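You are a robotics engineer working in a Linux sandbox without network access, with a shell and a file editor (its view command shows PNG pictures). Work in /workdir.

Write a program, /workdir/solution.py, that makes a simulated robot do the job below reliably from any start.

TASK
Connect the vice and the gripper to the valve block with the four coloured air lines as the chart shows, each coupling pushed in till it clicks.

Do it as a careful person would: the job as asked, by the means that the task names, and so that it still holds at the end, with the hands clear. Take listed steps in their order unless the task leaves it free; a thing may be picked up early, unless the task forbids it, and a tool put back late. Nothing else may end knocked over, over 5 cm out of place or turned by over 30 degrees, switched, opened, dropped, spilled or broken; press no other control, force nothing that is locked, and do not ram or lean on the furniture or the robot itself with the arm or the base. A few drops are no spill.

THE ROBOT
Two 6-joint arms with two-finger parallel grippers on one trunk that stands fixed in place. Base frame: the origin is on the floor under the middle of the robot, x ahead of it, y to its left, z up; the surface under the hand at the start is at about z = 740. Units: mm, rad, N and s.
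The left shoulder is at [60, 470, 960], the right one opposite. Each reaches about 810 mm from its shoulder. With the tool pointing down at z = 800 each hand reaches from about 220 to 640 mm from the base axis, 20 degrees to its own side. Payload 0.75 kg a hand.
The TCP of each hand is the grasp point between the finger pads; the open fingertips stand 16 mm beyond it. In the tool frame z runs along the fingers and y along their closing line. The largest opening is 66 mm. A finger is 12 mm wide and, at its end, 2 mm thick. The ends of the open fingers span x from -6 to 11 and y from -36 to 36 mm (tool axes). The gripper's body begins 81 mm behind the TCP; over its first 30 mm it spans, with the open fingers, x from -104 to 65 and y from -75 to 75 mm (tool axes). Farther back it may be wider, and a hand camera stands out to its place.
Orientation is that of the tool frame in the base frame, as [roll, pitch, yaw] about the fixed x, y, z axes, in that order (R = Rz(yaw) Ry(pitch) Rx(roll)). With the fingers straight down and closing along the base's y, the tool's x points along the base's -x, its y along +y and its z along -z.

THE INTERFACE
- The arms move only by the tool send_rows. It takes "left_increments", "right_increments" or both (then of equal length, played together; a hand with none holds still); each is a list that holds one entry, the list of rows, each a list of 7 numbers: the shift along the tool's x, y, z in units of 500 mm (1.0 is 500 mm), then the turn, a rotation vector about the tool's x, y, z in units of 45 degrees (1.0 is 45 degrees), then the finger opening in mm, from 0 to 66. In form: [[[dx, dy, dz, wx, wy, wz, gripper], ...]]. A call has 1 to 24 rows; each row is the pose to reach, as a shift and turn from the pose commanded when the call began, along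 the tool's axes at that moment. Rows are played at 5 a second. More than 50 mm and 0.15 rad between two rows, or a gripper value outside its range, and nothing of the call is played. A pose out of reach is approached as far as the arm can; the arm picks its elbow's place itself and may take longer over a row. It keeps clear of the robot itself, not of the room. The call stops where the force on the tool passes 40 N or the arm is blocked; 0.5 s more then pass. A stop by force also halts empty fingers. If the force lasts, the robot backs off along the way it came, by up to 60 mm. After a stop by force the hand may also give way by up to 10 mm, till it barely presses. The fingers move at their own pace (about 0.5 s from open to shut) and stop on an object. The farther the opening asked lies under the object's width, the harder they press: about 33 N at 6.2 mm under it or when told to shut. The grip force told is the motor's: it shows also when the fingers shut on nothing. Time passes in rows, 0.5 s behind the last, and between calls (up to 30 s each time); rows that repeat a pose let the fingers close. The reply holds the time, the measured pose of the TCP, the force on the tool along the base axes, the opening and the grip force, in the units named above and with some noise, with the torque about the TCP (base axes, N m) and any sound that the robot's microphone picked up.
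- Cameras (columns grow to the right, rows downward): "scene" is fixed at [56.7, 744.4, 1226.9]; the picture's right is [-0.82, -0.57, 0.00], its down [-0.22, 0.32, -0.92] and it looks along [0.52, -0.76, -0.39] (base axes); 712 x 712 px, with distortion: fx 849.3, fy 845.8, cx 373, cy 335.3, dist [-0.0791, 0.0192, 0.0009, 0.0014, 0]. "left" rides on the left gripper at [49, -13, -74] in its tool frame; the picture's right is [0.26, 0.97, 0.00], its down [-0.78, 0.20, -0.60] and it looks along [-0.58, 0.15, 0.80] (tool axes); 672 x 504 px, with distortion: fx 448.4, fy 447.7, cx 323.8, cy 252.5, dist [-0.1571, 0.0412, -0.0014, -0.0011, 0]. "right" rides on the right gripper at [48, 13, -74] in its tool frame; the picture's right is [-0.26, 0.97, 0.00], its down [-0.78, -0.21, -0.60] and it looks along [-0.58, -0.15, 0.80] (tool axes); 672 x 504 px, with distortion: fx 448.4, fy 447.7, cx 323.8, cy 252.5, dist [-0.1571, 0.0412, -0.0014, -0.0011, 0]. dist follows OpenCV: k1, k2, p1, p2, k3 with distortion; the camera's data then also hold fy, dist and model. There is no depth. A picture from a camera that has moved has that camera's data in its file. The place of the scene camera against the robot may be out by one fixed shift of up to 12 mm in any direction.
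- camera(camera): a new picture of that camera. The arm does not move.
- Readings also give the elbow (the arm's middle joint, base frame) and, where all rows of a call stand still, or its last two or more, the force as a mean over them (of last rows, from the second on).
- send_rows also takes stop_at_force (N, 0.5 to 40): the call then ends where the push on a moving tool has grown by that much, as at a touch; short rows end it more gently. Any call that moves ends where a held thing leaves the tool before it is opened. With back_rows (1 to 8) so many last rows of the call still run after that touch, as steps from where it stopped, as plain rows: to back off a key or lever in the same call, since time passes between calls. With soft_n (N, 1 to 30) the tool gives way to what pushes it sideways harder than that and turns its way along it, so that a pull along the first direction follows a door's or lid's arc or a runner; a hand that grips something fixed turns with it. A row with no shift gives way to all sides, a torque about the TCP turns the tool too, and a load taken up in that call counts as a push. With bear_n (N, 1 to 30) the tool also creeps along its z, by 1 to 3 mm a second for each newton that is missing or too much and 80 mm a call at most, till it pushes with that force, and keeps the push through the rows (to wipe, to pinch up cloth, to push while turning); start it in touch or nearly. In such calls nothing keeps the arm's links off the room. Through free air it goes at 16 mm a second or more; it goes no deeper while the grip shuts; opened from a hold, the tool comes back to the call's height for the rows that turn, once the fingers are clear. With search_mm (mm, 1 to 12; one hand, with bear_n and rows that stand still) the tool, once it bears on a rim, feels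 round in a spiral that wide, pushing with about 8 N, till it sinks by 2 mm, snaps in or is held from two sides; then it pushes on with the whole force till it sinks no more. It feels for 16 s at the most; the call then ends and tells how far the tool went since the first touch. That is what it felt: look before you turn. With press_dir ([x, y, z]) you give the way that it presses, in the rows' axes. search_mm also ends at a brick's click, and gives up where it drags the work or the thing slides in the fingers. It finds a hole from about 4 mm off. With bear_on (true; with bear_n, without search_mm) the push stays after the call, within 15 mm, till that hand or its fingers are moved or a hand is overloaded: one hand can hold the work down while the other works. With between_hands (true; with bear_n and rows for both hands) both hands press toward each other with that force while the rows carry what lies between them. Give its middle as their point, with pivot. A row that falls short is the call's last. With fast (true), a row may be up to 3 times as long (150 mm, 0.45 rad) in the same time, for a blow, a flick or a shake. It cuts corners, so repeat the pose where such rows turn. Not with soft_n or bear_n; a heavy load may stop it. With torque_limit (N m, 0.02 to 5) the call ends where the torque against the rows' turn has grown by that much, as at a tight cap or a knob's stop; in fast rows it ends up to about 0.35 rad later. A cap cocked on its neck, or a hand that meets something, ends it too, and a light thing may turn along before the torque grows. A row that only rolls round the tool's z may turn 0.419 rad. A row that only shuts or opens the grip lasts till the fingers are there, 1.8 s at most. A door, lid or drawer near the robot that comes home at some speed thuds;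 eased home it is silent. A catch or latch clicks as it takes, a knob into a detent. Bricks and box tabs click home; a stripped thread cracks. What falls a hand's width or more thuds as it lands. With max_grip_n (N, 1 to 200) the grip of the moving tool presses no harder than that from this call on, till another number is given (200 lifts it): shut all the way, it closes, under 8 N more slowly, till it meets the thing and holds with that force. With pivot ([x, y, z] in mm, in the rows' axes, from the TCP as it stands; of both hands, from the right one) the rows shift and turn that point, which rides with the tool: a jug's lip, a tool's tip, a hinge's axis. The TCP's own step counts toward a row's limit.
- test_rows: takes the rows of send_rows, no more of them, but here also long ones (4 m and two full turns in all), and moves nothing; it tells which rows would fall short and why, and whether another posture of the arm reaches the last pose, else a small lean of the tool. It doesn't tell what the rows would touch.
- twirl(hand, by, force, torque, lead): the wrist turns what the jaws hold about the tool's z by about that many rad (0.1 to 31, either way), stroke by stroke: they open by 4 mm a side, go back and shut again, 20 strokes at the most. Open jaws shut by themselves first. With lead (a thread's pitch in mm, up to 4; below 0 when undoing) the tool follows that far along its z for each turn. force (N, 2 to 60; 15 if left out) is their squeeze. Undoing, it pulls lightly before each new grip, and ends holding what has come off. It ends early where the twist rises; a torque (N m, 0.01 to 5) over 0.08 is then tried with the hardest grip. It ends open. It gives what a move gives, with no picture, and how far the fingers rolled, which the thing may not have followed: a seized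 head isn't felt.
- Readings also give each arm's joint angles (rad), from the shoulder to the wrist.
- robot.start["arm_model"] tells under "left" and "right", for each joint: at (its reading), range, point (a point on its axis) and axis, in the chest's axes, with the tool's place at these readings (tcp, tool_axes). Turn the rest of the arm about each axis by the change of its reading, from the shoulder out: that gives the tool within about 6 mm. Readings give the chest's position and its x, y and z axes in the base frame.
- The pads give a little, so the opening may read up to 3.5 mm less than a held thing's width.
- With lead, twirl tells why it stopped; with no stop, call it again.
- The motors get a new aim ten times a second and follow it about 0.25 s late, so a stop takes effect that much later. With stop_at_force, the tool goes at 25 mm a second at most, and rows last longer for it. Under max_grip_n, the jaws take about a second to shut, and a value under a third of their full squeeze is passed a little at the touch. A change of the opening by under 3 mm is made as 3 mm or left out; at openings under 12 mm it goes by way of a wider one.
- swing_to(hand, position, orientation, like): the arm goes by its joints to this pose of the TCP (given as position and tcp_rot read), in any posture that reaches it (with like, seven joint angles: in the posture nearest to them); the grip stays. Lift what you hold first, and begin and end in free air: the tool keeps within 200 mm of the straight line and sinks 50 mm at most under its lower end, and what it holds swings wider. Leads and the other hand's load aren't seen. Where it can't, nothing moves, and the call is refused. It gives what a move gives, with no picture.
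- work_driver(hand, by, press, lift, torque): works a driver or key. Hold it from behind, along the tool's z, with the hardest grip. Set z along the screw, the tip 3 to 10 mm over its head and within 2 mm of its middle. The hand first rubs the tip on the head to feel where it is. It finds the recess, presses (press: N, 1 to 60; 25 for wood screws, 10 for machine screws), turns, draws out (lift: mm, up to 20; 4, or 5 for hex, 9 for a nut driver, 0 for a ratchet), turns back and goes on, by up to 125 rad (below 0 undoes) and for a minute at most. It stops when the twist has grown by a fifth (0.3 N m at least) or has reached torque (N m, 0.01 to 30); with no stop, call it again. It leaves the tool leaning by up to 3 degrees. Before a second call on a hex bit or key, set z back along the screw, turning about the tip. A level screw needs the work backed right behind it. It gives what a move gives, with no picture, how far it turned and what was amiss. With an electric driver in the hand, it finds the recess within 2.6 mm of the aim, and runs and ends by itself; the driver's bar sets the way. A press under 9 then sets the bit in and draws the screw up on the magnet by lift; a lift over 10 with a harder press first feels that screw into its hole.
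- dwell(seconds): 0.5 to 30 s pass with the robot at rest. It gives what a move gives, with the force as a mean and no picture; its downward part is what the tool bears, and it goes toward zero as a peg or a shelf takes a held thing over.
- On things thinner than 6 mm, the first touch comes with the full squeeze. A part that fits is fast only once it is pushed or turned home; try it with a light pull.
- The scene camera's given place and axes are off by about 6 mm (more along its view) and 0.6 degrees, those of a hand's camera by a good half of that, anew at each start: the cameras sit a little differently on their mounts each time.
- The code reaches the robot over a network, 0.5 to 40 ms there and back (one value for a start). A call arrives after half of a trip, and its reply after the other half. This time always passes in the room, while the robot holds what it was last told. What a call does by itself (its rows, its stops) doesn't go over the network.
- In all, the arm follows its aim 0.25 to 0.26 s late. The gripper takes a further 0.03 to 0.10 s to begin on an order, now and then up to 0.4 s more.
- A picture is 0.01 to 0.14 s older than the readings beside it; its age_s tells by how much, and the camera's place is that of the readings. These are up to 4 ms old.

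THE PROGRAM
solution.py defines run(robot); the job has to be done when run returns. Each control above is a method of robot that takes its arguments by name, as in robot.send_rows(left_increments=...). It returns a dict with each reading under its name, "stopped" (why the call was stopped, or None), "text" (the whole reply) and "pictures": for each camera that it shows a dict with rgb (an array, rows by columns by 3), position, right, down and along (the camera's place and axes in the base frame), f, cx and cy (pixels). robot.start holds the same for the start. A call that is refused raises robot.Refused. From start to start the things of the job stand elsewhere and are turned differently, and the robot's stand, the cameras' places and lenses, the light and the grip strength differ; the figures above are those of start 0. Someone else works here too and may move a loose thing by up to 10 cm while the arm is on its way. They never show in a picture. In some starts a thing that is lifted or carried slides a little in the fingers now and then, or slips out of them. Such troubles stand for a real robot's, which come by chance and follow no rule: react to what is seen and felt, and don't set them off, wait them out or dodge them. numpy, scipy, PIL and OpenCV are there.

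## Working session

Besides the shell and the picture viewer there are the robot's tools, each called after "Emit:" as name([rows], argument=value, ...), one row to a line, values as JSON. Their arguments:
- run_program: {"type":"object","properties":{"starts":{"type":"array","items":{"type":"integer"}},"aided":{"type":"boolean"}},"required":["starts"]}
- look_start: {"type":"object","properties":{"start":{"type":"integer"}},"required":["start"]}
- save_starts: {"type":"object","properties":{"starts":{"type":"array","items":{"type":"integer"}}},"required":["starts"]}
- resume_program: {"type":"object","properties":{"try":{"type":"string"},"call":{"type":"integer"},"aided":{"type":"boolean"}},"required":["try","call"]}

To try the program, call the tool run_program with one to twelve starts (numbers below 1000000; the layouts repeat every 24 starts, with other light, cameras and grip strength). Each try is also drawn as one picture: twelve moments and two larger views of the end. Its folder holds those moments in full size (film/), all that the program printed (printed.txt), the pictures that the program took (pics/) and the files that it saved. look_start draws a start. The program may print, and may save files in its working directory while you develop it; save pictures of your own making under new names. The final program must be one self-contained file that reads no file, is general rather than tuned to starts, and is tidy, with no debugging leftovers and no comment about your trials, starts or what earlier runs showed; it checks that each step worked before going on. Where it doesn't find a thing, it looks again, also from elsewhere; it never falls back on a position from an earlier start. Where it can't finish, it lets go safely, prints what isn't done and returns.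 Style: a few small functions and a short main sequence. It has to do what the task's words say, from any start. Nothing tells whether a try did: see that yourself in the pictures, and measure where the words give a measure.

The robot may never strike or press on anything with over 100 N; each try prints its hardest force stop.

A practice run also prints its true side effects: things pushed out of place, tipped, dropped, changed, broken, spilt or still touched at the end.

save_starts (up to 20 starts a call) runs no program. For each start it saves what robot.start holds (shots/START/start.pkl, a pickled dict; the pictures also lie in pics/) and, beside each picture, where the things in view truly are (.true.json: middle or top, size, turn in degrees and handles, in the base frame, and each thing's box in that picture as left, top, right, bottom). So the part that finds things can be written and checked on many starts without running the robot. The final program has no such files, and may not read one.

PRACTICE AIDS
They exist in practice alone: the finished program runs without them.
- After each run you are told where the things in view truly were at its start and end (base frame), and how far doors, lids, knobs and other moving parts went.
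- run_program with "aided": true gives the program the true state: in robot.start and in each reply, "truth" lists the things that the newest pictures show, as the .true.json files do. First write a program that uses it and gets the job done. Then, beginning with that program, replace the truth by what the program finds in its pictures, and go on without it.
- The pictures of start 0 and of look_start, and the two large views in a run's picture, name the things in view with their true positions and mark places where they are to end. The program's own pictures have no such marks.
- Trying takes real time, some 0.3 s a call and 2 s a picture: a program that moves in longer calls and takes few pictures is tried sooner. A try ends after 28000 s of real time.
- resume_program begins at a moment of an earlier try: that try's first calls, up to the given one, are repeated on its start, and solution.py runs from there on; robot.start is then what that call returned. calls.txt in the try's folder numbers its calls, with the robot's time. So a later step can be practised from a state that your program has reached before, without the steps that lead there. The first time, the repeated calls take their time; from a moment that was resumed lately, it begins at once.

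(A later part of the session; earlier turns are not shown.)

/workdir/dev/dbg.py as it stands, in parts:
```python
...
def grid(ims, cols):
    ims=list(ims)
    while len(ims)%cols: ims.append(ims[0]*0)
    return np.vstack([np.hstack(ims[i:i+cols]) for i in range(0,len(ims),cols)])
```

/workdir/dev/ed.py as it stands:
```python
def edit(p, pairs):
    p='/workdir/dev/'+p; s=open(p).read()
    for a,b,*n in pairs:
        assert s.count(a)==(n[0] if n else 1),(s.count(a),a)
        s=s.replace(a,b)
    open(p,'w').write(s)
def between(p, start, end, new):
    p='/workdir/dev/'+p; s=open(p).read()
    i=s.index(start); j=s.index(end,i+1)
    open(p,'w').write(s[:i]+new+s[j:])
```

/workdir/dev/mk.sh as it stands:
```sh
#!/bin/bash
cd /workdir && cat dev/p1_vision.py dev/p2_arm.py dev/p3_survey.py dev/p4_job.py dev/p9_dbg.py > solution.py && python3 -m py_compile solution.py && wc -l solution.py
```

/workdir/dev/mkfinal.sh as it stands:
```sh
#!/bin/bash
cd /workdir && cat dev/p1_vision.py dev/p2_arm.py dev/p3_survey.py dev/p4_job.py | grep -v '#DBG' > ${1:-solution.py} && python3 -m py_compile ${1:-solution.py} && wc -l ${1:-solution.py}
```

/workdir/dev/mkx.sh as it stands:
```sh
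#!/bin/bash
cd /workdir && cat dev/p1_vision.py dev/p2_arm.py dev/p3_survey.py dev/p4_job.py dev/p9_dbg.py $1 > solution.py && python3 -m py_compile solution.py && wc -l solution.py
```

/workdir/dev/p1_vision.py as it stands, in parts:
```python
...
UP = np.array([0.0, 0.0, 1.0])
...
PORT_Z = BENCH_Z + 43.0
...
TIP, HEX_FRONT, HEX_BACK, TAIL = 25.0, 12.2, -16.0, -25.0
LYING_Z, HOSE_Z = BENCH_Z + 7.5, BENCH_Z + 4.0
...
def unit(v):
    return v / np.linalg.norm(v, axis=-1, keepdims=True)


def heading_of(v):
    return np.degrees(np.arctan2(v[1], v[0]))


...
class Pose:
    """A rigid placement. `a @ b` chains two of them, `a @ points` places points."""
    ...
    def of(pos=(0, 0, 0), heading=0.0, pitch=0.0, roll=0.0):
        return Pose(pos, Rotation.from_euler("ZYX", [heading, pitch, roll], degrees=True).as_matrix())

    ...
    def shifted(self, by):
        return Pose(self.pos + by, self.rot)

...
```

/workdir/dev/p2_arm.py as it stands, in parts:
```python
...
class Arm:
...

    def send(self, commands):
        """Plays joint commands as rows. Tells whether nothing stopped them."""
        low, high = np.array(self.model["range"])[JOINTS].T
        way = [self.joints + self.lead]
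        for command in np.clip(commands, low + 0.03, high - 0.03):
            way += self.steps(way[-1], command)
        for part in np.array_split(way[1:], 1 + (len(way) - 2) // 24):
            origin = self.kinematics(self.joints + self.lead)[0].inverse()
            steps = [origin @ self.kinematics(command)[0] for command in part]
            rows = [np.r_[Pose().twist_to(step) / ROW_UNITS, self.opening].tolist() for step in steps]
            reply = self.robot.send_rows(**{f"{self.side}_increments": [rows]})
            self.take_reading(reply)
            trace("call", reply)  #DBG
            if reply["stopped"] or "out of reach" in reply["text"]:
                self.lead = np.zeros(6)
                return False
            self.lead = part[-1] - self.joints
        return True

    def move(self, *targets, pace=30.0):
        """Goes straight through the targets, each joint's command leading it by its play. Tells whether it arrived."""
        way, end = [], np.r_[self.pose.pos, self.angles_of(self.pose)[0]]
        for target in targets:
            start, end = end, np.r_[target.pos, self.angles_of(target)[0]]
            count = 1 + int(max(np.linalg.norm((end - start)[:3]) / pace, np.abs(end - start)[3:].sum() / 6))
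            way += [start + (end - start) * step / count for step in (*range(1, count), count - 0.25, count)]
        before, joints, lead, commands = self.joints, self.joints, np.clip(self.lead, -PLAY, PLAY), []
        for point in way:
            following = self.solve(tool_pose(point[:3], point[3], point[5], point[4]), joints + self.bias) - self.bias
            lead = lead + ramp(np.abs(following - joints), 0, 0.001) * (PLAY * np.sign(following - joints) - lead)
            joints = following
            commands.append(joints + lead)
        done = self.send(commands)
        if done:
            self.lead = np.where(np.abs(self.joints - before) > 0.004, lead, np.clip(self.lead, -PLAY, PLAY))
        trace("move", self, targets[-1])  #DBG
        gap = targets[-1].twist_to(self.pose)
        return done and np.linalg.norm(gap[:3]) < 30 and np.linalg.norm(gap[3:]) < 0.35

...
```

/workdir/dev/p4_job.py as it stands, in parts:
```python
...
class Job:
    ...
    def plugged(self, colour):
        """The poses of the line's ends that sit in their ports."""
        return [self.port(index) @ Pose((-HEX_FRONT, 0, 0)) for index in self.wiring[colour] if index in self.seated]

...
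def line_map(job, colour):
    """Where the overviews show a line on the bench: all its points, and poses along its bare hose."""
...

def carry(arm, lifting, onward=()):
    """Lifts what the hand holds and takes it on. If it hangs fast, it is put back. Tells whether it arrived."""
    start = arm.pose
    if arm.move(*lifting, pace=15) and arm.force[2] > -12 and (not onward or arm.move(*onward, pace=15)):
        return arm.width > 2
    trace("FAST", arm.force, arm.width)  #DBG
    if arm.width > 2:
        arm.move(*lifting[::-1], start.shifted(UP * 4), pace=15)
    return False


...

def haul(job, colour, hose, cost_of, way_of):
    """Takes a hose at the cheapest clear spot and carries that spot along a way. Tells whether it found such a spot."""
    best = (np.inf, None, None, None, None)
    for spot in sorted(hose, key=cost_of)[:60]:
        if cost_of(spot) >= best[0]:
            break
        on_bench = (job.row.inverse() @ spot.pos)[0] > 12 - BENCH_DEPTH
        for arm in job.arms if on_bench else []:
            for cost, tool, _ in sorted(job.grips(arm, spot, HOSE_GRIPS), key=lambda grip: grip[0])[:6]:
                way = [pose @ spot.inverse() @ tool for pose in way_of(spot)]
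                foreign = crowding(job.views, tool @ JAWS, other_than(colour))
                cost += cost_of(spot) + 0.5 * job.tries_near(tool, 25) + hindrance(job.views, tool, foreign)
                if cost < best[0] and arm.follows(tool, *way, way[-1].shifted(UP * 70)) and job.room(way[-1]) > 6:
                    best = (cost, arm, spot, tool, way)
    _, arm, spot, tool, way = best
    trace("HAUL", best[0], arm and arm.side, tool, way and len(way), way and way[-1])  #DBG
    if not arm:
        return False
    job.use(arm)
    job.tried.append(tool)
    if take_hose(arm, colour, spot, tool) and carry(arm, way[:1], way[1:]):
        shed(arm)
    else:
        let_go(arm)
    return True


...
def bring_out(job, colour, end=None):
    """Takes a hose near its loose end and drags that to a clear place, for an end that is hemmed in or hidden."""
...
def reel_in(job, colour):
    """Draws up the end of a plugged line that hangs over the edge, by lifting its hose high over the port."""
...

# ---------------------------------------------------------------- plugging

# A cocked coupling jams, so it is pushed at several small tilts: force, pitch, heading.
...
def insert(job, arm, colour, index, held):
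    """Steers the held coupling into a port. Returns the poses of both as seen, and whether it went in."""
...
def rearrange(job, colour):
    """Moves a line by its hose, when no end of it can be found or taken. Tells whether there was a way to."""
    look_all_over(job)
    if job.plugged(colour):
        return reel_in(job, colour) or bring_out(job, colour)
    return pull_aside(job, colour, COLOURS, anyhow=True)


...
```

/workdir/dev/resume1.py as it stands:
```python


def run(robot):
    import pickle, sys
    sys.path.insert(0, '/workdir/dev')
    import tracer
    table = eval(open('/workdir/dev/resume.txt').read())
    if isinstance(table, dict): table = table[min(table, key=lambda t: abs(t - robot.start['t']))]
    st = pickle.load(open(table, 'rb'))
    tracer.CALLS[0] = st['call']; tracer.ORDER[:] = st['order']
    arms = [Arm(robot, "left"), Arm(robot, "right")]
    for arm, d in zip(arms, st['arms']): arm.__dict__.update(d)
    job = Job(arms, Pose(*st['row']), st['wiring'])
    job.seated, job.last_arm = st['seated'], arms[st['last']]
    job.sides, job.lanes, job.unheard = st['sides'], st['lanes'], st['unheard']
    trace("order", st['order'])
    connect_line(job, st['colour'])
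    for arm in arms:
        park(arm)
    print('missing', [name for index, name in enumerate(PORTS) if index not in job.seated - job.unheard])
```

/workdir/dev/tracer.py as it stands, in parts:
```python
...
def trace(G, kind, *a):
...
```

View /workdir/v/a.png

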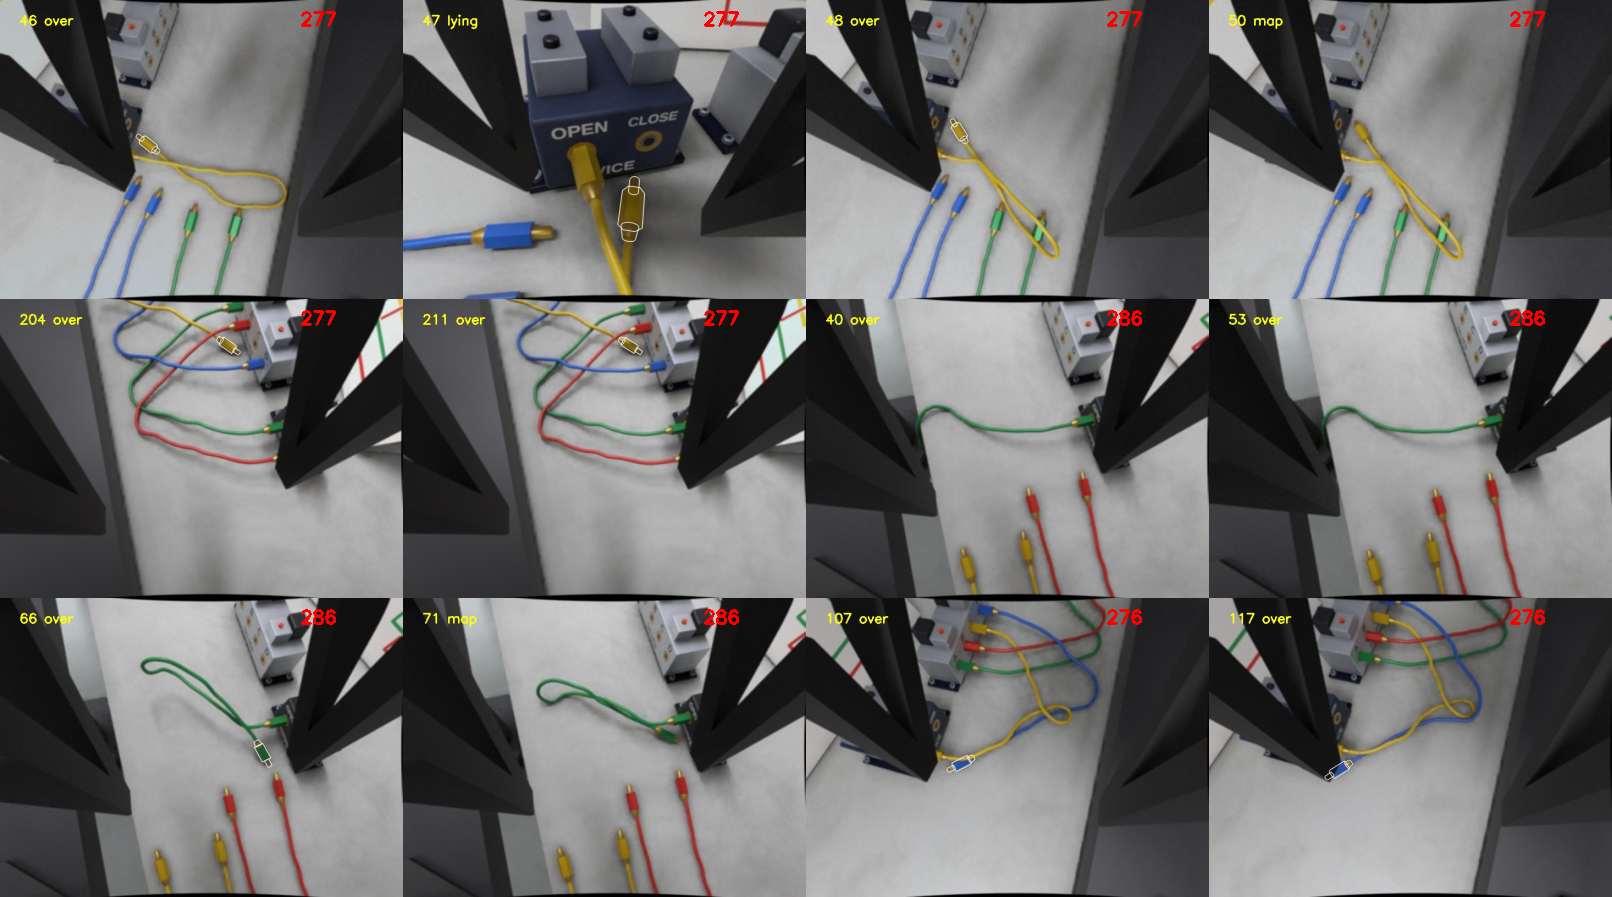

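```bash
cd /workdir; for r in 054_start277 054_start286 054_start276 054_start279; do echo == $r; grep -B4 -A1 "^FAST" runs/$r/log.txt | cut -c1-170; done; grep -h "^FAST" runs/04[5-8]*/log.txt | wc -l;  grep -h "^FAST" runs/04[5-8]*/log.txt
```

```text
== 054_start277
    mv l t=395.4 [364. 274. 763.] [-23. -12.  18.] err [-0.1 -0.5 -0.4] 0.3 F[ 2.8 -2.2 -3.7] w27.8
    mv l t=397.7 [363. 273. 761.] [-23. -12.  18.] err [ 0.5 -0.1 -0.4] 0.4 F[-1.4  1.3  4.4] w12.7
gripped 5.2 33.1 0
    mv l t=401.4 [359. 281. 848.] [-23. -12.  19.] err [-1.9  4.7 -7.8] 1.4 F[  8.   -3.4 -20. ] w5.2
FAST [  8.   -3.4 -20. ] 5.2
    mv l t=404.2 [364. 273. 764.] [-23. -12.  19.] err [ -4.8 -10.1   4.9] 2.0 F[-9.1  1.8  5.7] w5.2
--
    mv l t=819.6 [366. 258. 762.] [-41.  24.  18.] err [1.7 0.7 0. ] 0.4 F[-3.7  3.8 11.3] w14.3
    mv l t=820.6 [367. 258. 763.] [-41.  24.  18.] err [ 0.2 -0.2  1. ] 0.3 F[ 1.5 -1.9  0.5] w14.0
gripped 8.8 33.1 0
    mv l t=824.3 [356. 257. 851.] [-40.  24.  18.] err [  3.6   9.4 -11.1] 1.9 F[ 15.5  -3.9 -22.7] w8.8
FAST [ 15.5  -3.9 -22.7] 8.8
    mv l t=827.1 [368. 259. 769.] [-40.  24.  18.] err [ -8.3 -10.9   4.9] 1.3 F[-5.3  2.6  4.3] w7.8
--
    mv r t=1496.4 [382.  91. 761.] [-29.  24.  24.] err [ 5.8 -3.2 -0.6] 0.7 F[-2.2 -0.3 -0.6] w12.7
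gripped 3.6 33.4 0
EV 891 stopped in row 7 (right hand): the force on the tool passed its limit at 40 N (the readings are from after the stop); the commanded pose is now the measured one
    mv r t=1499.6 [364.  79. 868.] [-27.  24.  25.] err [ 14.4 -12.  -83.8] 3.9 F[-1.7 -5.3 -1.8] w3.6
FAST [-1.7 -5.3 -1.8] 3.6
EV 892 stopped in row 5 (right hand): the force on the tool passed its limit at 40 N (the readings are from after the stop); the commanded pose is now the measured one
== 054_start286
    mv r t=563.1 [ 419. -264.  757.] [-39.   0.  20.] err [0.7 0.9 2.5] 0.3 F[-1.8  1.1 10.6] w28.5
    mv r t=564.0 [ 419. -263.  760.] [-39.   0.  20.] err [-0.8 -0.8 -0.9] 0.5 F[ 4.9  5.  -2.4] w27.8
gripped 3.5 33.0 0
    mv r t=567.7 [ 410. -259.  848.] [-39.   0.  20.] err [ -2.2  -9.4 -15.1] 1.9 F[  7.2   0.8 -21.4] w3.5
FAST [  7.2   0.8 -21.4] 3.5
    mv r t=570.7 [ 417. -265.  764.] [-39.   0.  20.] err [-5.  20.5 12.8] 2.4 F[-9.7 -1.7  5.6] w3.7
--
    mv r t=596.6 [ 408. -260.  759.] [-45.   0.  11.] err [ 0.4  0.2 -0.2] 0.2 F[-4.8 -2.4  3.3] w27.7
    mv r t=597.6 [ 408. -260.  757.] [-45.   0.  11.] err [0.4 0.6 1.2] 0.2 F[-6.7 -4.7  3.8] w27.5
gripped 3.0 32.9 0
    mv r t=601.3 [ 406. -257.  848.] [-45.  -0.  11.] err [ -0.5  -6.9 -11.1] 1.9 F[  5.7   0.6 -18.4] w3.2
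FAST [  5.7   0.6 -18.4] 3.2
    mv r t=604.0 [ 410. -260.  763.] [-45.  -0.  11.] err [-5.3 15.2  9.7] 1.7 F[-8.4 -1.1  4.3] w3.2
--
    mv r t=666.5 [ 408. -269.  759.] [-60.   0.  14.] err [-0.7 -0.9 -0.1] 0.3 F[-5.5 -4.9  4.8] w27.8
gripped 3.4 32.8 0
EV 356 heard: pop stopped in row 8 (right hand): the force on the tool passed its limit at 40 N (the readings are from after the stop); the commanded pose is now the meas
    mv r t=669.9 [ 409. -266.  849.] [-61.   0.  14.] err [  4.7  -8.8 -40.3] 2.0 F[1.1 0.6 2. ] w3.2
FAST [1.1 0.6 2. ] 3.2
    mv r t=673.0 [ 412. -271.  764.] [-61.   0.  14.] err [-2.4 -2.9 -4.8] 0.8 F[-1.8  0.8  8.4] w3.2
== 054_start276
    mv l t=1139.3 [359. 262. 757.] [41.  0. 18.] err [ 0.3 -0.8  2.1] 0.3 F[-5.6  5.1  8. ] w27.6
    mv l t=1140.2 [359. 261. 760.] [41. -0. 18.] err [ 0.5 -0.   0.3] 0.1 F[ 1.9 -2.  -5.6] w27.6
gripped 15.2 33.1 0
    mv l t=1143.8 [353. 256. 849.] [41. -0. 18.] err [ 1.8  8.7 -9.8] 1.8 F[  8.2  -0.4 -19.5] w15.2
FAST [  8.2  -0.4 -19.5] 15.2
    mv l t=1146.7 [359. 261. 765.] [41. -0. 18.] err [-1.3 -9.8  8.5] 1.6 F[-2.2  1.8  2.6] w15.2
== 054_start279
    mv r t=1124.2 [ 418. -150.  756.] [-38.   0.  18.] err [0.  1.9 3.4] 0.4 F[-8.1 -6.  14.9] w26.4
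    mv r t=1125.1 [ 418. -148.  760.] [-38.   0.  18.] err [-0.  -0.2 -0.6] 0.1 F[-3.2  0.3  3. ] w27.6
gripped 5.0 33.1 0
    mv r t=1128.8 [ 419. -149.  865.] [-38.   0.  18.] err [ 10.  -15.5 -17.4] 2.0 F[ 10.4   2.6 -15.7] w5.0
FAST [ 10.4   2.6 -15.7] 5.0
    mv r t=1131.7 [ 419. -149.  764.] [-39.   0.  18.] err [-5.8 10.8 11.4] 1.0 F[ 0.7 -0.6  3.2] w5.0
15
FAST [ 6.9  1.  -2.7] 5.0
FAST [-4.  -8.2  0.5] 4.9
FAST [ -0.3  -2.6 -36.6] 2.5
FAST [ 5.9 -2.1 -4.8] 4.8
FAST [  6.7  -0.7 -13.4] 5.2
FAST [-0.5  1.   0.8] 0.0
FAST [2.6 0.1 0.9] 0.0
FAST [-0.4  0.8  0.7] 0.0
FAST [ 0.6 -0.6  0.6] 0.0
FAST [ 2.1  0.2 -0.2] 0.0
FAST [-1.4 -0.6 -0.2] 0.0
FAST [ 2.1 -4.2 -3.8] 5.0
FAST [ 2.   2.  -0.4] 0.0
FAST [ 1.9  1.8 -0.5] 0.0
FAST [ 7.3  2.  -8. ] 5.1
```

```bash
cd /workdir/dev; mkdir -p bak54 && cp p*.py bak54/; python3 - <<'E'
import sys
sys.path.insert(0,'/workdir/dev')
from ed import *
edit('p2_arm.py', [
('''    def send(self, commands):''','''    def send(self, commands, **options):'''),
('''self.robot.send_rows(**{f"{self.side}_increments": [rows]})''','''self.robot.send_rows(**{f"{self.side}_increments": [rows]}, **options)'''),
('''    def move(self, *targets, pace=30.0):''','''    def move(self, *targets, pace=30.0, **options):'''),
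('''        done = self.send(commands)''','''        done = self.send(commands, **options)'''),
])
edit('p4_job.py', [
('''def carry(arm, lifting, onward=()):''','''def carry(arm, lifting, onward=(), **options):'''),
('''    if arm.move(*lifting, pace=15) and arm.force[2] > -12 and (not onward or arm.move(*onward, pace=15)):
        return arm.width > 2
    trace("FAST", arm.force, arm.width)  #DBG
    if arm.width > 2:
        arm.move(*lifting[::-1], start.shifted(UP * 4), pace=15)
''','''    lifted = arm.move(*lifting, pace=15, **options) and arm.force[2] > -12
    if lifted and (not onward or arm.move(*onward, pace=15, **options)):
        return arm.width > 2
    trace("FAST", arm.force, arm.width)  #DBG
    if arm.width > 2:
        arm.move(*lifting[::-1] if lifted else (), start.shifted(UP * 4), pace=15)
'''),
('''def haul(job, colour, hose, cost_of, way_of):''','''def haul(job, colour, hose, cost_of, way_of, **options):'''),
('''carry(arm, way[:1], way[1:]):''','''carry(arm, way[:1], way[1:], **options):'''),
('''# ---------------------------------------------------------------- plugging
''','''def open_loop(job, colour):
    """Tugs gently at a plugged line that loops back across itself. Of the loop's two strands only the loose one comes."""
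    hose, tail = line_map(job, colour)[1], job.plugged(colour)[0] @ (TAIL, 0, 0)
    places = [job.row @ (-back, y, HOSE_Z - PORT_Z) for back, y in product((120, 170, 220), range(-550, 551, 50))]

    def way_of(spot):
        onward = tail + 290 * unit(spot.pos - tail) - 60 * job.row.axis
        place = min((place for place in places if np.linalg.norm(place - tail) > 260),
                    key=lambda place: np.linalg.norm(place - onward))
        goal = Pose.of(place, spot.heading + heading_of(place - tail) - heading_of(spot.pos - tail))
        return [spot.shifted(UP * 20), goal.shifted(UP * 40), goal.shifted(UP * 10)]
    trace("LOOP", colour, tail)  #DBG
    return haul(job, colour, hose, lambda spot: abs(np.linalg.norm(spot.pos - tail) - 120) / 100, way_of,
                stop_at_force=20)


# ---------------------------------------------------------------- plugging
'''),
('''        return reel_in(job, colour) or bring_out(job, colour)''','''        return reel_in(job, colour) or bring_out(job, colour) or open_loop(job, colour)'''),
])
E
grep -n "^state" /workdir/runs/054_start279/log.txt | sed -n 12,18p; for f in 054_start279:527 054_start277:237 054_start286:268; do r=${f%:*}; c=${f#*:}; grep -E "^ *$c[ :]" /workdir/runs/$r/calls.txt | cut -c1-120; done
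```

```text
468:state 399 blue
511:state 439 blue
550:state 477 blue
613:state 527 blue
669:state 568 None
680:state 578 red
725:state 609 red
527 932.9 s send_rows
237 437.6 s camera
268 504.8 s send_rows
```

```bash
cd /workdir/dev; echo "{932.9: '/workdir/runs/054_start279/state/527.pkl', 437.6: '/workdir/runs/054_start277/state/237.pkl', 504.8: '/workdir/runs/054_start286/state/268.pkl'}" > resume.txt; ./mkx.sh dev/resume1.py
```

```text
1632 solution.py
```

Emit:
resume_program(try="054_start279", call=527)

```text
start 279: the program ran to its end; ended at 1432 s after 262 calls; force stops 0; side effects: none; picture: runs/055_start279/film.png
truly, at the start (base frame, mm): blue air line middle [487.0, 197.0, 745.0]; blue coupling middle [423.0, 72.0, 747.0], turned 10.0 degrees; blue coupling middle [467.0, 52.0, 747.0], turned 73.0 degrees; yellow air line middle [293.0, -219.0, 744.0]; yellow coupling middle [302.0, -75.0, 747.0], turned 6.0 degrees; yellow coupling middle [349.0, -85.0, 747.0], turned 52.0 degrees; red air line middle [508.0, -248.0, 744.0]; red coupling middle [429.0, -130.0, 747.0], turned 115.0 degrees; red coupling middle [471.0, -108.0, 747.0], turned 126.0 degrees; green air line middle [424.0, 111.0, 744.0]; green coupling middle [401.0, -31.0, 747.0], turned 108.0 degrees; green coupling middle [449.0, -30.0, 747.0], turned 77.0 degrees
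truly, at the end (base frame, mm): blue air line middle [427.0, 38.0, 777.0]; blue coupling middle [533.0, -60.0, 782.0], turned 80.0 degrees; blue coupling middle [530.0, 175.0, 781.0], turned -85.0 degrees; yellow air line middle [406.0, 86.0, 777.0]; yellow coupling middle [530.0, 224.0, 782.0], turned 49.0 degrees; yellow coupling middle [532.0, -20.0, 782.0], turned -90.0 degrees; red air line middle [482.0, -423.0, 744.0]; red coupling middle [446.0, -286.0, 747.0], turned 78.0 degrees; red coupling middle [504.0, -276.0, 747.0], turned 92.0 degrees; green air line middle [404.0, -57.0, 761.0]; green coupling middle [533.0, -176.0, 782.0], turned -103.0 degrees; green coupling middle [533.0, 60.0, 782.0], turned 108.0 degrees
missing ['valve B', 'gripper CLOSE']
```

Emit:
resume_program(try="054_start277", call=237)

```text
start 277: the program ran to its end; ended at 749 s after 175 calls; force stops 0; side effects: none; picture: runs/056_start277/film.png
truly, at the start (base frame, mm): blue air line middle [417.0, 303.0, 744.0]; blue coupling middle [335.0, 186.0, 747.0], turned 52.0 degrees; blue coupling middle [377.0, 163.0, 747.0], turned 55.0 degrees; yellow air line middle [314.0, -55.0, 745.0]; yellow coupling middle [316.0, 89.0, 747.0], turned -5.0 degrees; yellow coupling middle [364.0, 80.0, 747.0], turned 5.0 degrees; red air line middle [344.0, -130.0, 744.0]; red coupling middle [333.0, 13.0, 747.0], turned 109.0 degrees; red coupling middle [381.0, 8.0, 747.0], turned 80.0 degrees; green air line middle [237.0, 367.0, 744.0]; green coupling middle [240.0, 223.0, 747.0], turned 119.0 degrees; green coupling middle [287.0, 232.0, 747.0], turned 88.0 degrees
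truly, at the end (base frame, mm): blue air line middle [413.0, 473.0, 744.0]; blue coupling middle [375.0, 337.0, 747.0], turned 47.0 degrees; blue coupling middle [416.0, 326.0, 747.0], turned 89.0 degrees; yellow air line middle [318.0, 147.0, 768.0]; yellow coupling middle [433.0, 30.0, 782.0], turned -89.0 degrees; yellow coupling middle [430.0, 274.0, 781.0], turned -85.0 degrees; red air line middle [394.0, -403.0, 744.0]; red coupling middle [357.0, -264.0, 747.0], turned 85.0 degrees; red coupling middle [401.0, -262.0, 747.0], turned 175.0 degrees; green air line middle [255.0, 478.0, 744.0]; green coupling middle [247.0, 334.0, 747.0], turned 77.0 degrees; green coupling middle [310.0, 342.0, 747.0], turned 98.0 degrees
missing ['vice CLOSE', 'valve A', 'valve B', 'valve D', 'gripper OPEN', 'gripper CLOSE']
```

Emit:
resume_program(try="054_start286", call=268)

```text
start 286: the program ran to its end; ended at 878 s after 219 calls; force stops 0; side effects: none; picture: runs/057_start286/film.png
truly, at the start (base frame, mm): blue air line middle [369.0, 150.0, 748.0]; blue coupling middle [428.0, 17.0, 748.0], turned -60.0 degrees; blue coupling middle [461.0, 41.0, 748.0], turned -59.0 degrees; yellow air line middle [271.0, -293.0, 744.0]; yellow coupling middle [302.0, -152.0, 747.0], turned 111.0 degrees; red air line middle [420.0, -235.0, 744.0]; red coupling middle [421.0, -91.0, 747.0], turned 86.0 degrees; red coupling middle [468.0, -100.0, 747.0], turned 83.0 degrees; green air line middle [360.0, 99.0, 745.0]; green coupling middle [284.0, -24.0, 747.0], turned -17.0 degrees; green coupling middle [329.0, -40.0, 747.0], turned -15.0 degrees
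truly, at the end (base frame, mm): blue air line middle [411.0, 398.0, 744.0]; blue coupling middle [376.0, 256.0, 747.0], turned 67.0 degrees; blue coupling middle [438.0, 256.0, 747.0], turned 98.0 degrees; yellow air line middle [290.0, -582.0, 744.0]; yellow coupling middle [338.0, -441.0, 747.0], turned 95.0 degrees; red air line middle [409.0, -519.0, 744.0]; red coupling middle [372.0, -378.0, 747.0], turned 3.0 degrees; red coupling middle [461.0, -377.0, 747.0], turned 88.0 degrees; green air line middle [365.0, -182.0, 773.0]; green coupling middle [483.0, -40.0, 782.0], turned 89.0 degrees; green coupling middle [483.0, -276.0, 782.0], turned 89.0 degrees
missing ['vice OPEN', 'vice CLOSE', 'valve B', 'valve C', 'valve D', 'gripper CLOSE']
```

```bash
cd /workdir; python3 dev/an.py '05[567]_*' | sed 's/\( H(inf,N)\)\{2,\}/ Hinf*/g' | cut -c1-400; for r in 055_start279 056_start277 057_start286; do echo == $r; grep -E "^(LOOP|FAST|EV|HAUL [-0-9]|gripped|PLUG|  pic [0-9]+ hose)" runs/$r/log.txt | cut -c1-180; done
```

```text
===== 055_start279
@527 p B Hinf* H(0.02,l) w5
@584 p17 l blue 466,184,-56>D/None c0.27 w0
@596 p20 l blue 476,192,-60>D/None c0.35 w13 put0.52 [B]
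@624 p27 r blue 500,22,-14>D/0 c3.07! B H(2.12,l) w4
@657 p34 r blue 476,-22,-52>D/0 c3.84 B Hinf* H(6.3,l) w9 fast
@695 p42 l blue 506,31,-28>D/None c5.19! B Hinf* H(2.23,l) w4
@730 p50 r blue 401,47,-70>D/0 c1.27! w8 put0.3
@753 p52 r blue 430,-71,-48>D/0 c0.0 w15 f... *. OK
===== 056_start277
@237 p l yellow 418,227,-40>C/0 c3.59 B Hinf*
@256 p7 l yellow 419,228,-40>C/0 c3.71 B Hinf*
@271 p13 B Hinf* H(2.41,l) w0
@304 p22 l yellow 421,230,-40>C/0 c3.5! B Hinf*
@320 p28 l yellow 420,229,-40>C/0 c3.87! B Hinf*
@341 p36 B Hinf* H(9.71,l) w5 [on the tool changed by as much as was asked; the commanded pose now lies on the row's line, as far along as the tool got] fast
@379 p45 l yellow 377,193,-50>C/0 c0.0 w15 f *. OK
===== 057_start286
@268 p r green 463,-293,-42>A/0 c1.4! w4 fast
@289 p3 r green 451,-288,-42>A/0 c1.26! w3 fast
@306 p5 B Hinf* H(0.14,r) w4 [B] fast
@344 p14 H(-10.6,r) w1
@370 p20 r green 457,-279,-18>A/0 c1.55! w4 fast
@387 p22 r green 450,-277,-38>A/0 c1.6! w4 put0.44 [pop] kO w0
@421 p25 r green 414,-87,-40>gO/0 c0.0 w15 f... *. OK
@456 p32 r green 413,-80,42>A/0 c0.0 w15 f. *. OK
== 055_start279
LOOP blue [510.  176.6 783. ]
HAUL 0.02 left [427.4 258.2 755.1] hpr[127.9  18.  180. ] 3 [327.9 401.4 765.1] hpr[121.6  18.  180. ]
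  pic 17 hose 3.0 0.74
gripped 5.0 33.2 0
gripped 0.0 25.0 0
gripped 13.4 33.1 0
EV 620 stopped in row 13 (left hand): the arm was blocked; the commanded pose is now the measured one
HAUL 2.12 left [292.7 108.2 755.1] hpr[ 99.8  18.  180. ] 3 [346.7 101.4 765.1] hpr[ 95.2  18.  180. ]
  pic 34 hose 1.0 0.91
gripped 4.3 32.8 0
HAUL 6.3 left [330.8 124.  756.7] hpr[ 72.3  17.6 167.4] 3 [393.3   1.1 766.7] hpr[ 99.6  17.6 167.4]
  pic 42 hose -4.0 0.93
gripped 8.6 15.9 0
FAST [5.  9.7 6.6] 7.2
HAUL 2.23 left [302.2  70.9 755.6] hpr[109.9  25.  180. ] 3 [348.6 252.9 765.6] hpr[ 67.7  25.  180. ]
  pic 50 hose -14.0 0.86
gripped 4.3 33.1 0
gripped 8.2 33.0 0
gripped 15.4 32.9 0
EV 784 heard: snap
PLUG blue valve D True
== 056_start277
LOOP yellow [401.6 278.1 783. ]
HAUL 2.41 left [354.9 285.3 757.4] hpr[ 150.8   16.4 -154.9] 3 [220.7 502.6 767.4] hpr[ 102.2   16.4 -154.9]
  pic 22 hose 5.0 0.83
gripped 0.0 25.6 0
LOOP yellow [401.6 278.1 783. ]
HAUL 9.71 left [216.5 357.9 757.4] hpr[-56.9  16.4 154.9] 3 [221.2 499.2 767.4] hpr[-84.7  16.4 154.9]
  pic 45 hose -15.0 0.68
gripped 5.2 32.4 0
EV 376 stopped in row 8 (left hand): the force on the tool changed by as much as was asked; the commanded pose now lies on the row's line, as far along as the tool got
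FAST [ 3.6 -4.3  1.2] 4.4
gripped 15.3 33.8 0
EV 407 heard: snap
PLUG yellow valve C True
== 057_start286
gripped 3.5 33.0 0
FAST [  6.8   1.  -20. ] 3.7
gripped 3.0 33.1 0
FAST [  7.   -0.6 -18.1] 3.0
LOOP green [ 452.6 -282.   783. ]
HAUL 0.14 right [ 368.9 -210.6  756.7] hpr[ -32.7   17.6 -167.4] 3 [271.9 -55.6 766.7] hpr[ -42.8   17.6 -167.4]
  pic 14 hose 0.0 0.86
gripped 3.5 33.2 0
EV 341 stopped in row 6 (right hand): the arm was blocked; the commanded pose is now the measured one
FAST [ 0.1 -3.5 -0.6] 3.5
HAUL -10.6 right [ 240.2 -240.3  757.4] hpr[-140.4   16.4  154.9] 5 [417.8 -85.1 796.4] hpr[-140.4   16.4  154.9]
  pic 20 hose -6.0 0.76
gripped 0.8 33.4 0
gripped 4.3 33.1 0
FAST [  8.8   1.9 -18.8] 4.5
gripped 3.7 33.3 0
EV 406 heard: pop
gripped 0.0 25.7 0
gripped 15.4 33.0 0
EV 453 heard: snap
PLUG green gripper OPEN True
gripped 15.4 32.7 0
EV 482 heard: snap
PLUG green valve A True
```

```bash
cd /workdir; python3 - <<'E'
import sys,cv2
sys.path.insert(0,'/workdir/dev'); import dbg
L=[('057_start286',n) for n in (1,2,3,5,14,21,22,24)]+[('056_start277',n) for n in (2,22,45,46)]
ims=[]
for s,n in L:
    im=cv2.resize(cv2.imread(f'/workdir/runs/{s}/dbg/{n:03d}.jpg'),None,fx=0.55,fy=0.55,interpolation=cv2.INTER_AREA); cv2.putText(im,s[-3:],(300,25),0,0.6,(0,0,255),2); ims.append(im)
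cv2.imwrite('/workdir/v/a.png',dbg.grid(ims,4))
E
grep -E "^(WORK|grip|  pic)" runs/057_start286/log.txt | cut -c1-200 | head -12
```

```text
  pic 1 over []
  pic 2 over [([463.0, -293.0, 748.0], -42, 0.94)]
WORK right green [ 463.3 -293.1  747.5] hpr[-42.   0.   0.] valve A 0
  pic 3 lying [ 460.6 -297.5  742.9] hpr[-38.9   5.3  41.2] 0.73 [ 460.1 -297.1  743.9] hpr[-39.1   5.8  -1.3] 0.72 [ 455.1 -290.8  755.9] hpr[-39.6  11.5  10.7] 0.6 [ 455.9 -291.8  754. ] hpr[-39.3  
grip 1.4 False [-45.8  -0.   29. ] hpr[180. -25. 180.]
gripped 3.5 33.0 0
  pic 4 over [([451.0, -288.0, 748.0], -42, 0.98)]
WORK right green [ 450.9 -288.4  747.5] hpr[-42.   0.   0.] valve A 0
  pic 5 lying [ 449.1 -292.3  745.2] hpr[-38.7   7.9  -1.4] 0.67 [ 449.1 -292.3  745.2] hpr[-38.7   7.9  -1.4] 0.67 [ 446.6 -284.5  762.8] hpr[-25.7   0.6  21.4] 0.41 [ 446.6 -284.5  762.8] hpr[-25.7 
grip 1.26 False [-47.6  -0.   20.6] hpr[180. -18. 180.]
gripped 3.0 33.1 0
  pic 6 map
```

View /workdir/v/a.png

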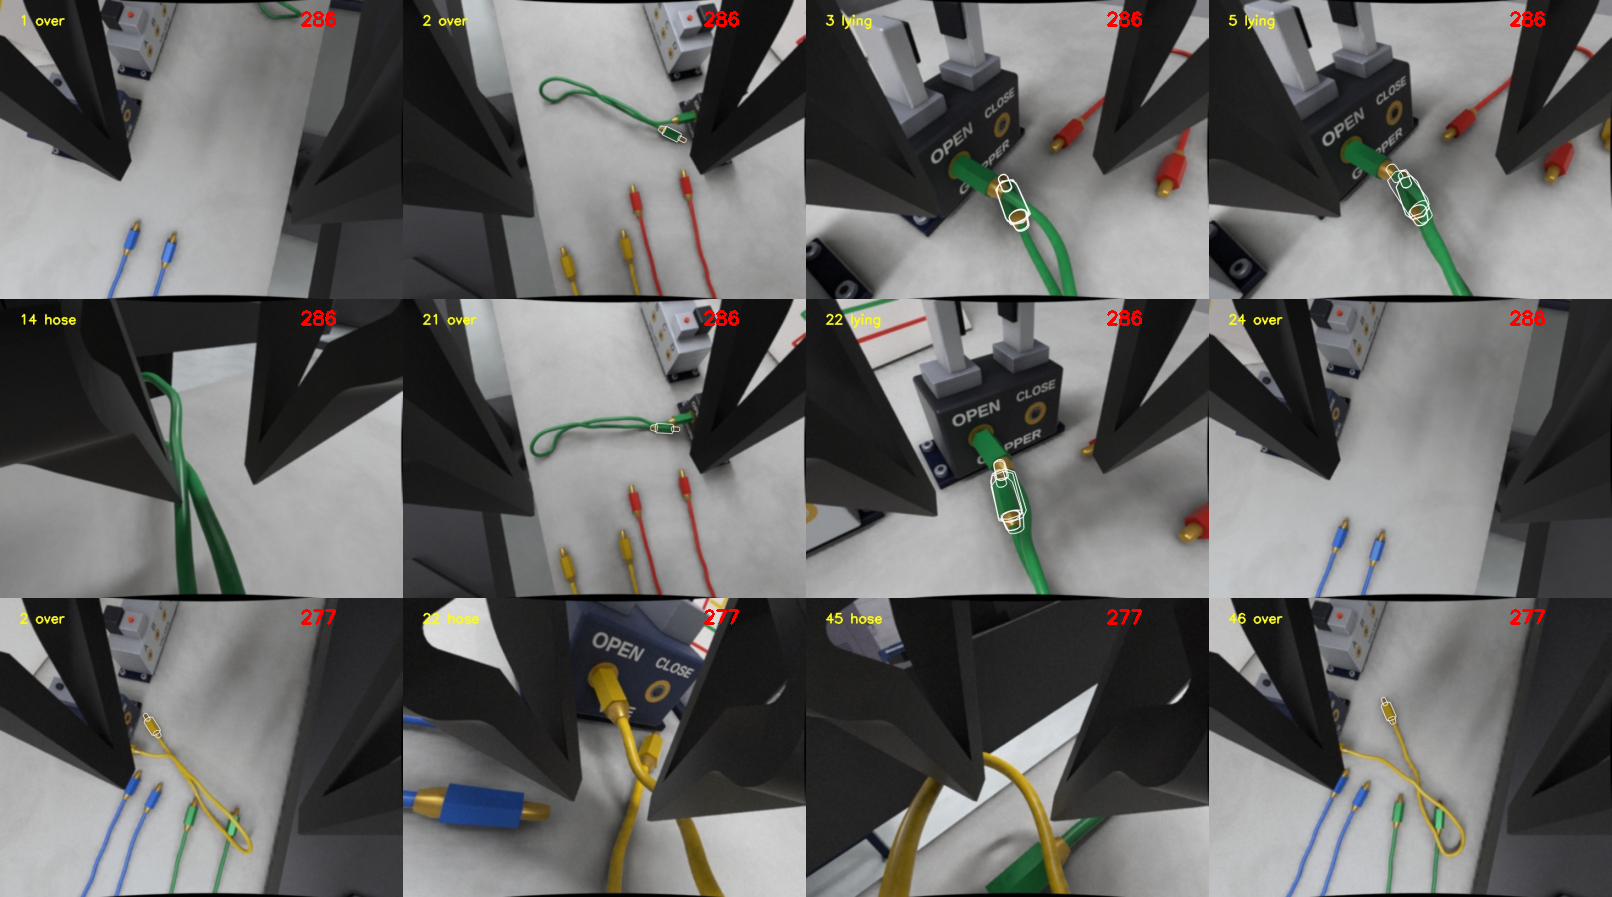

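```bash
cd /workdir; dev/mk.sh; awk 'length>120 && !/#DBG/ {print FILENAME": "FNR}' dev/p[1-4]*.py
```

```text
1612 solution.py
dev/p4_job.py: 620
```

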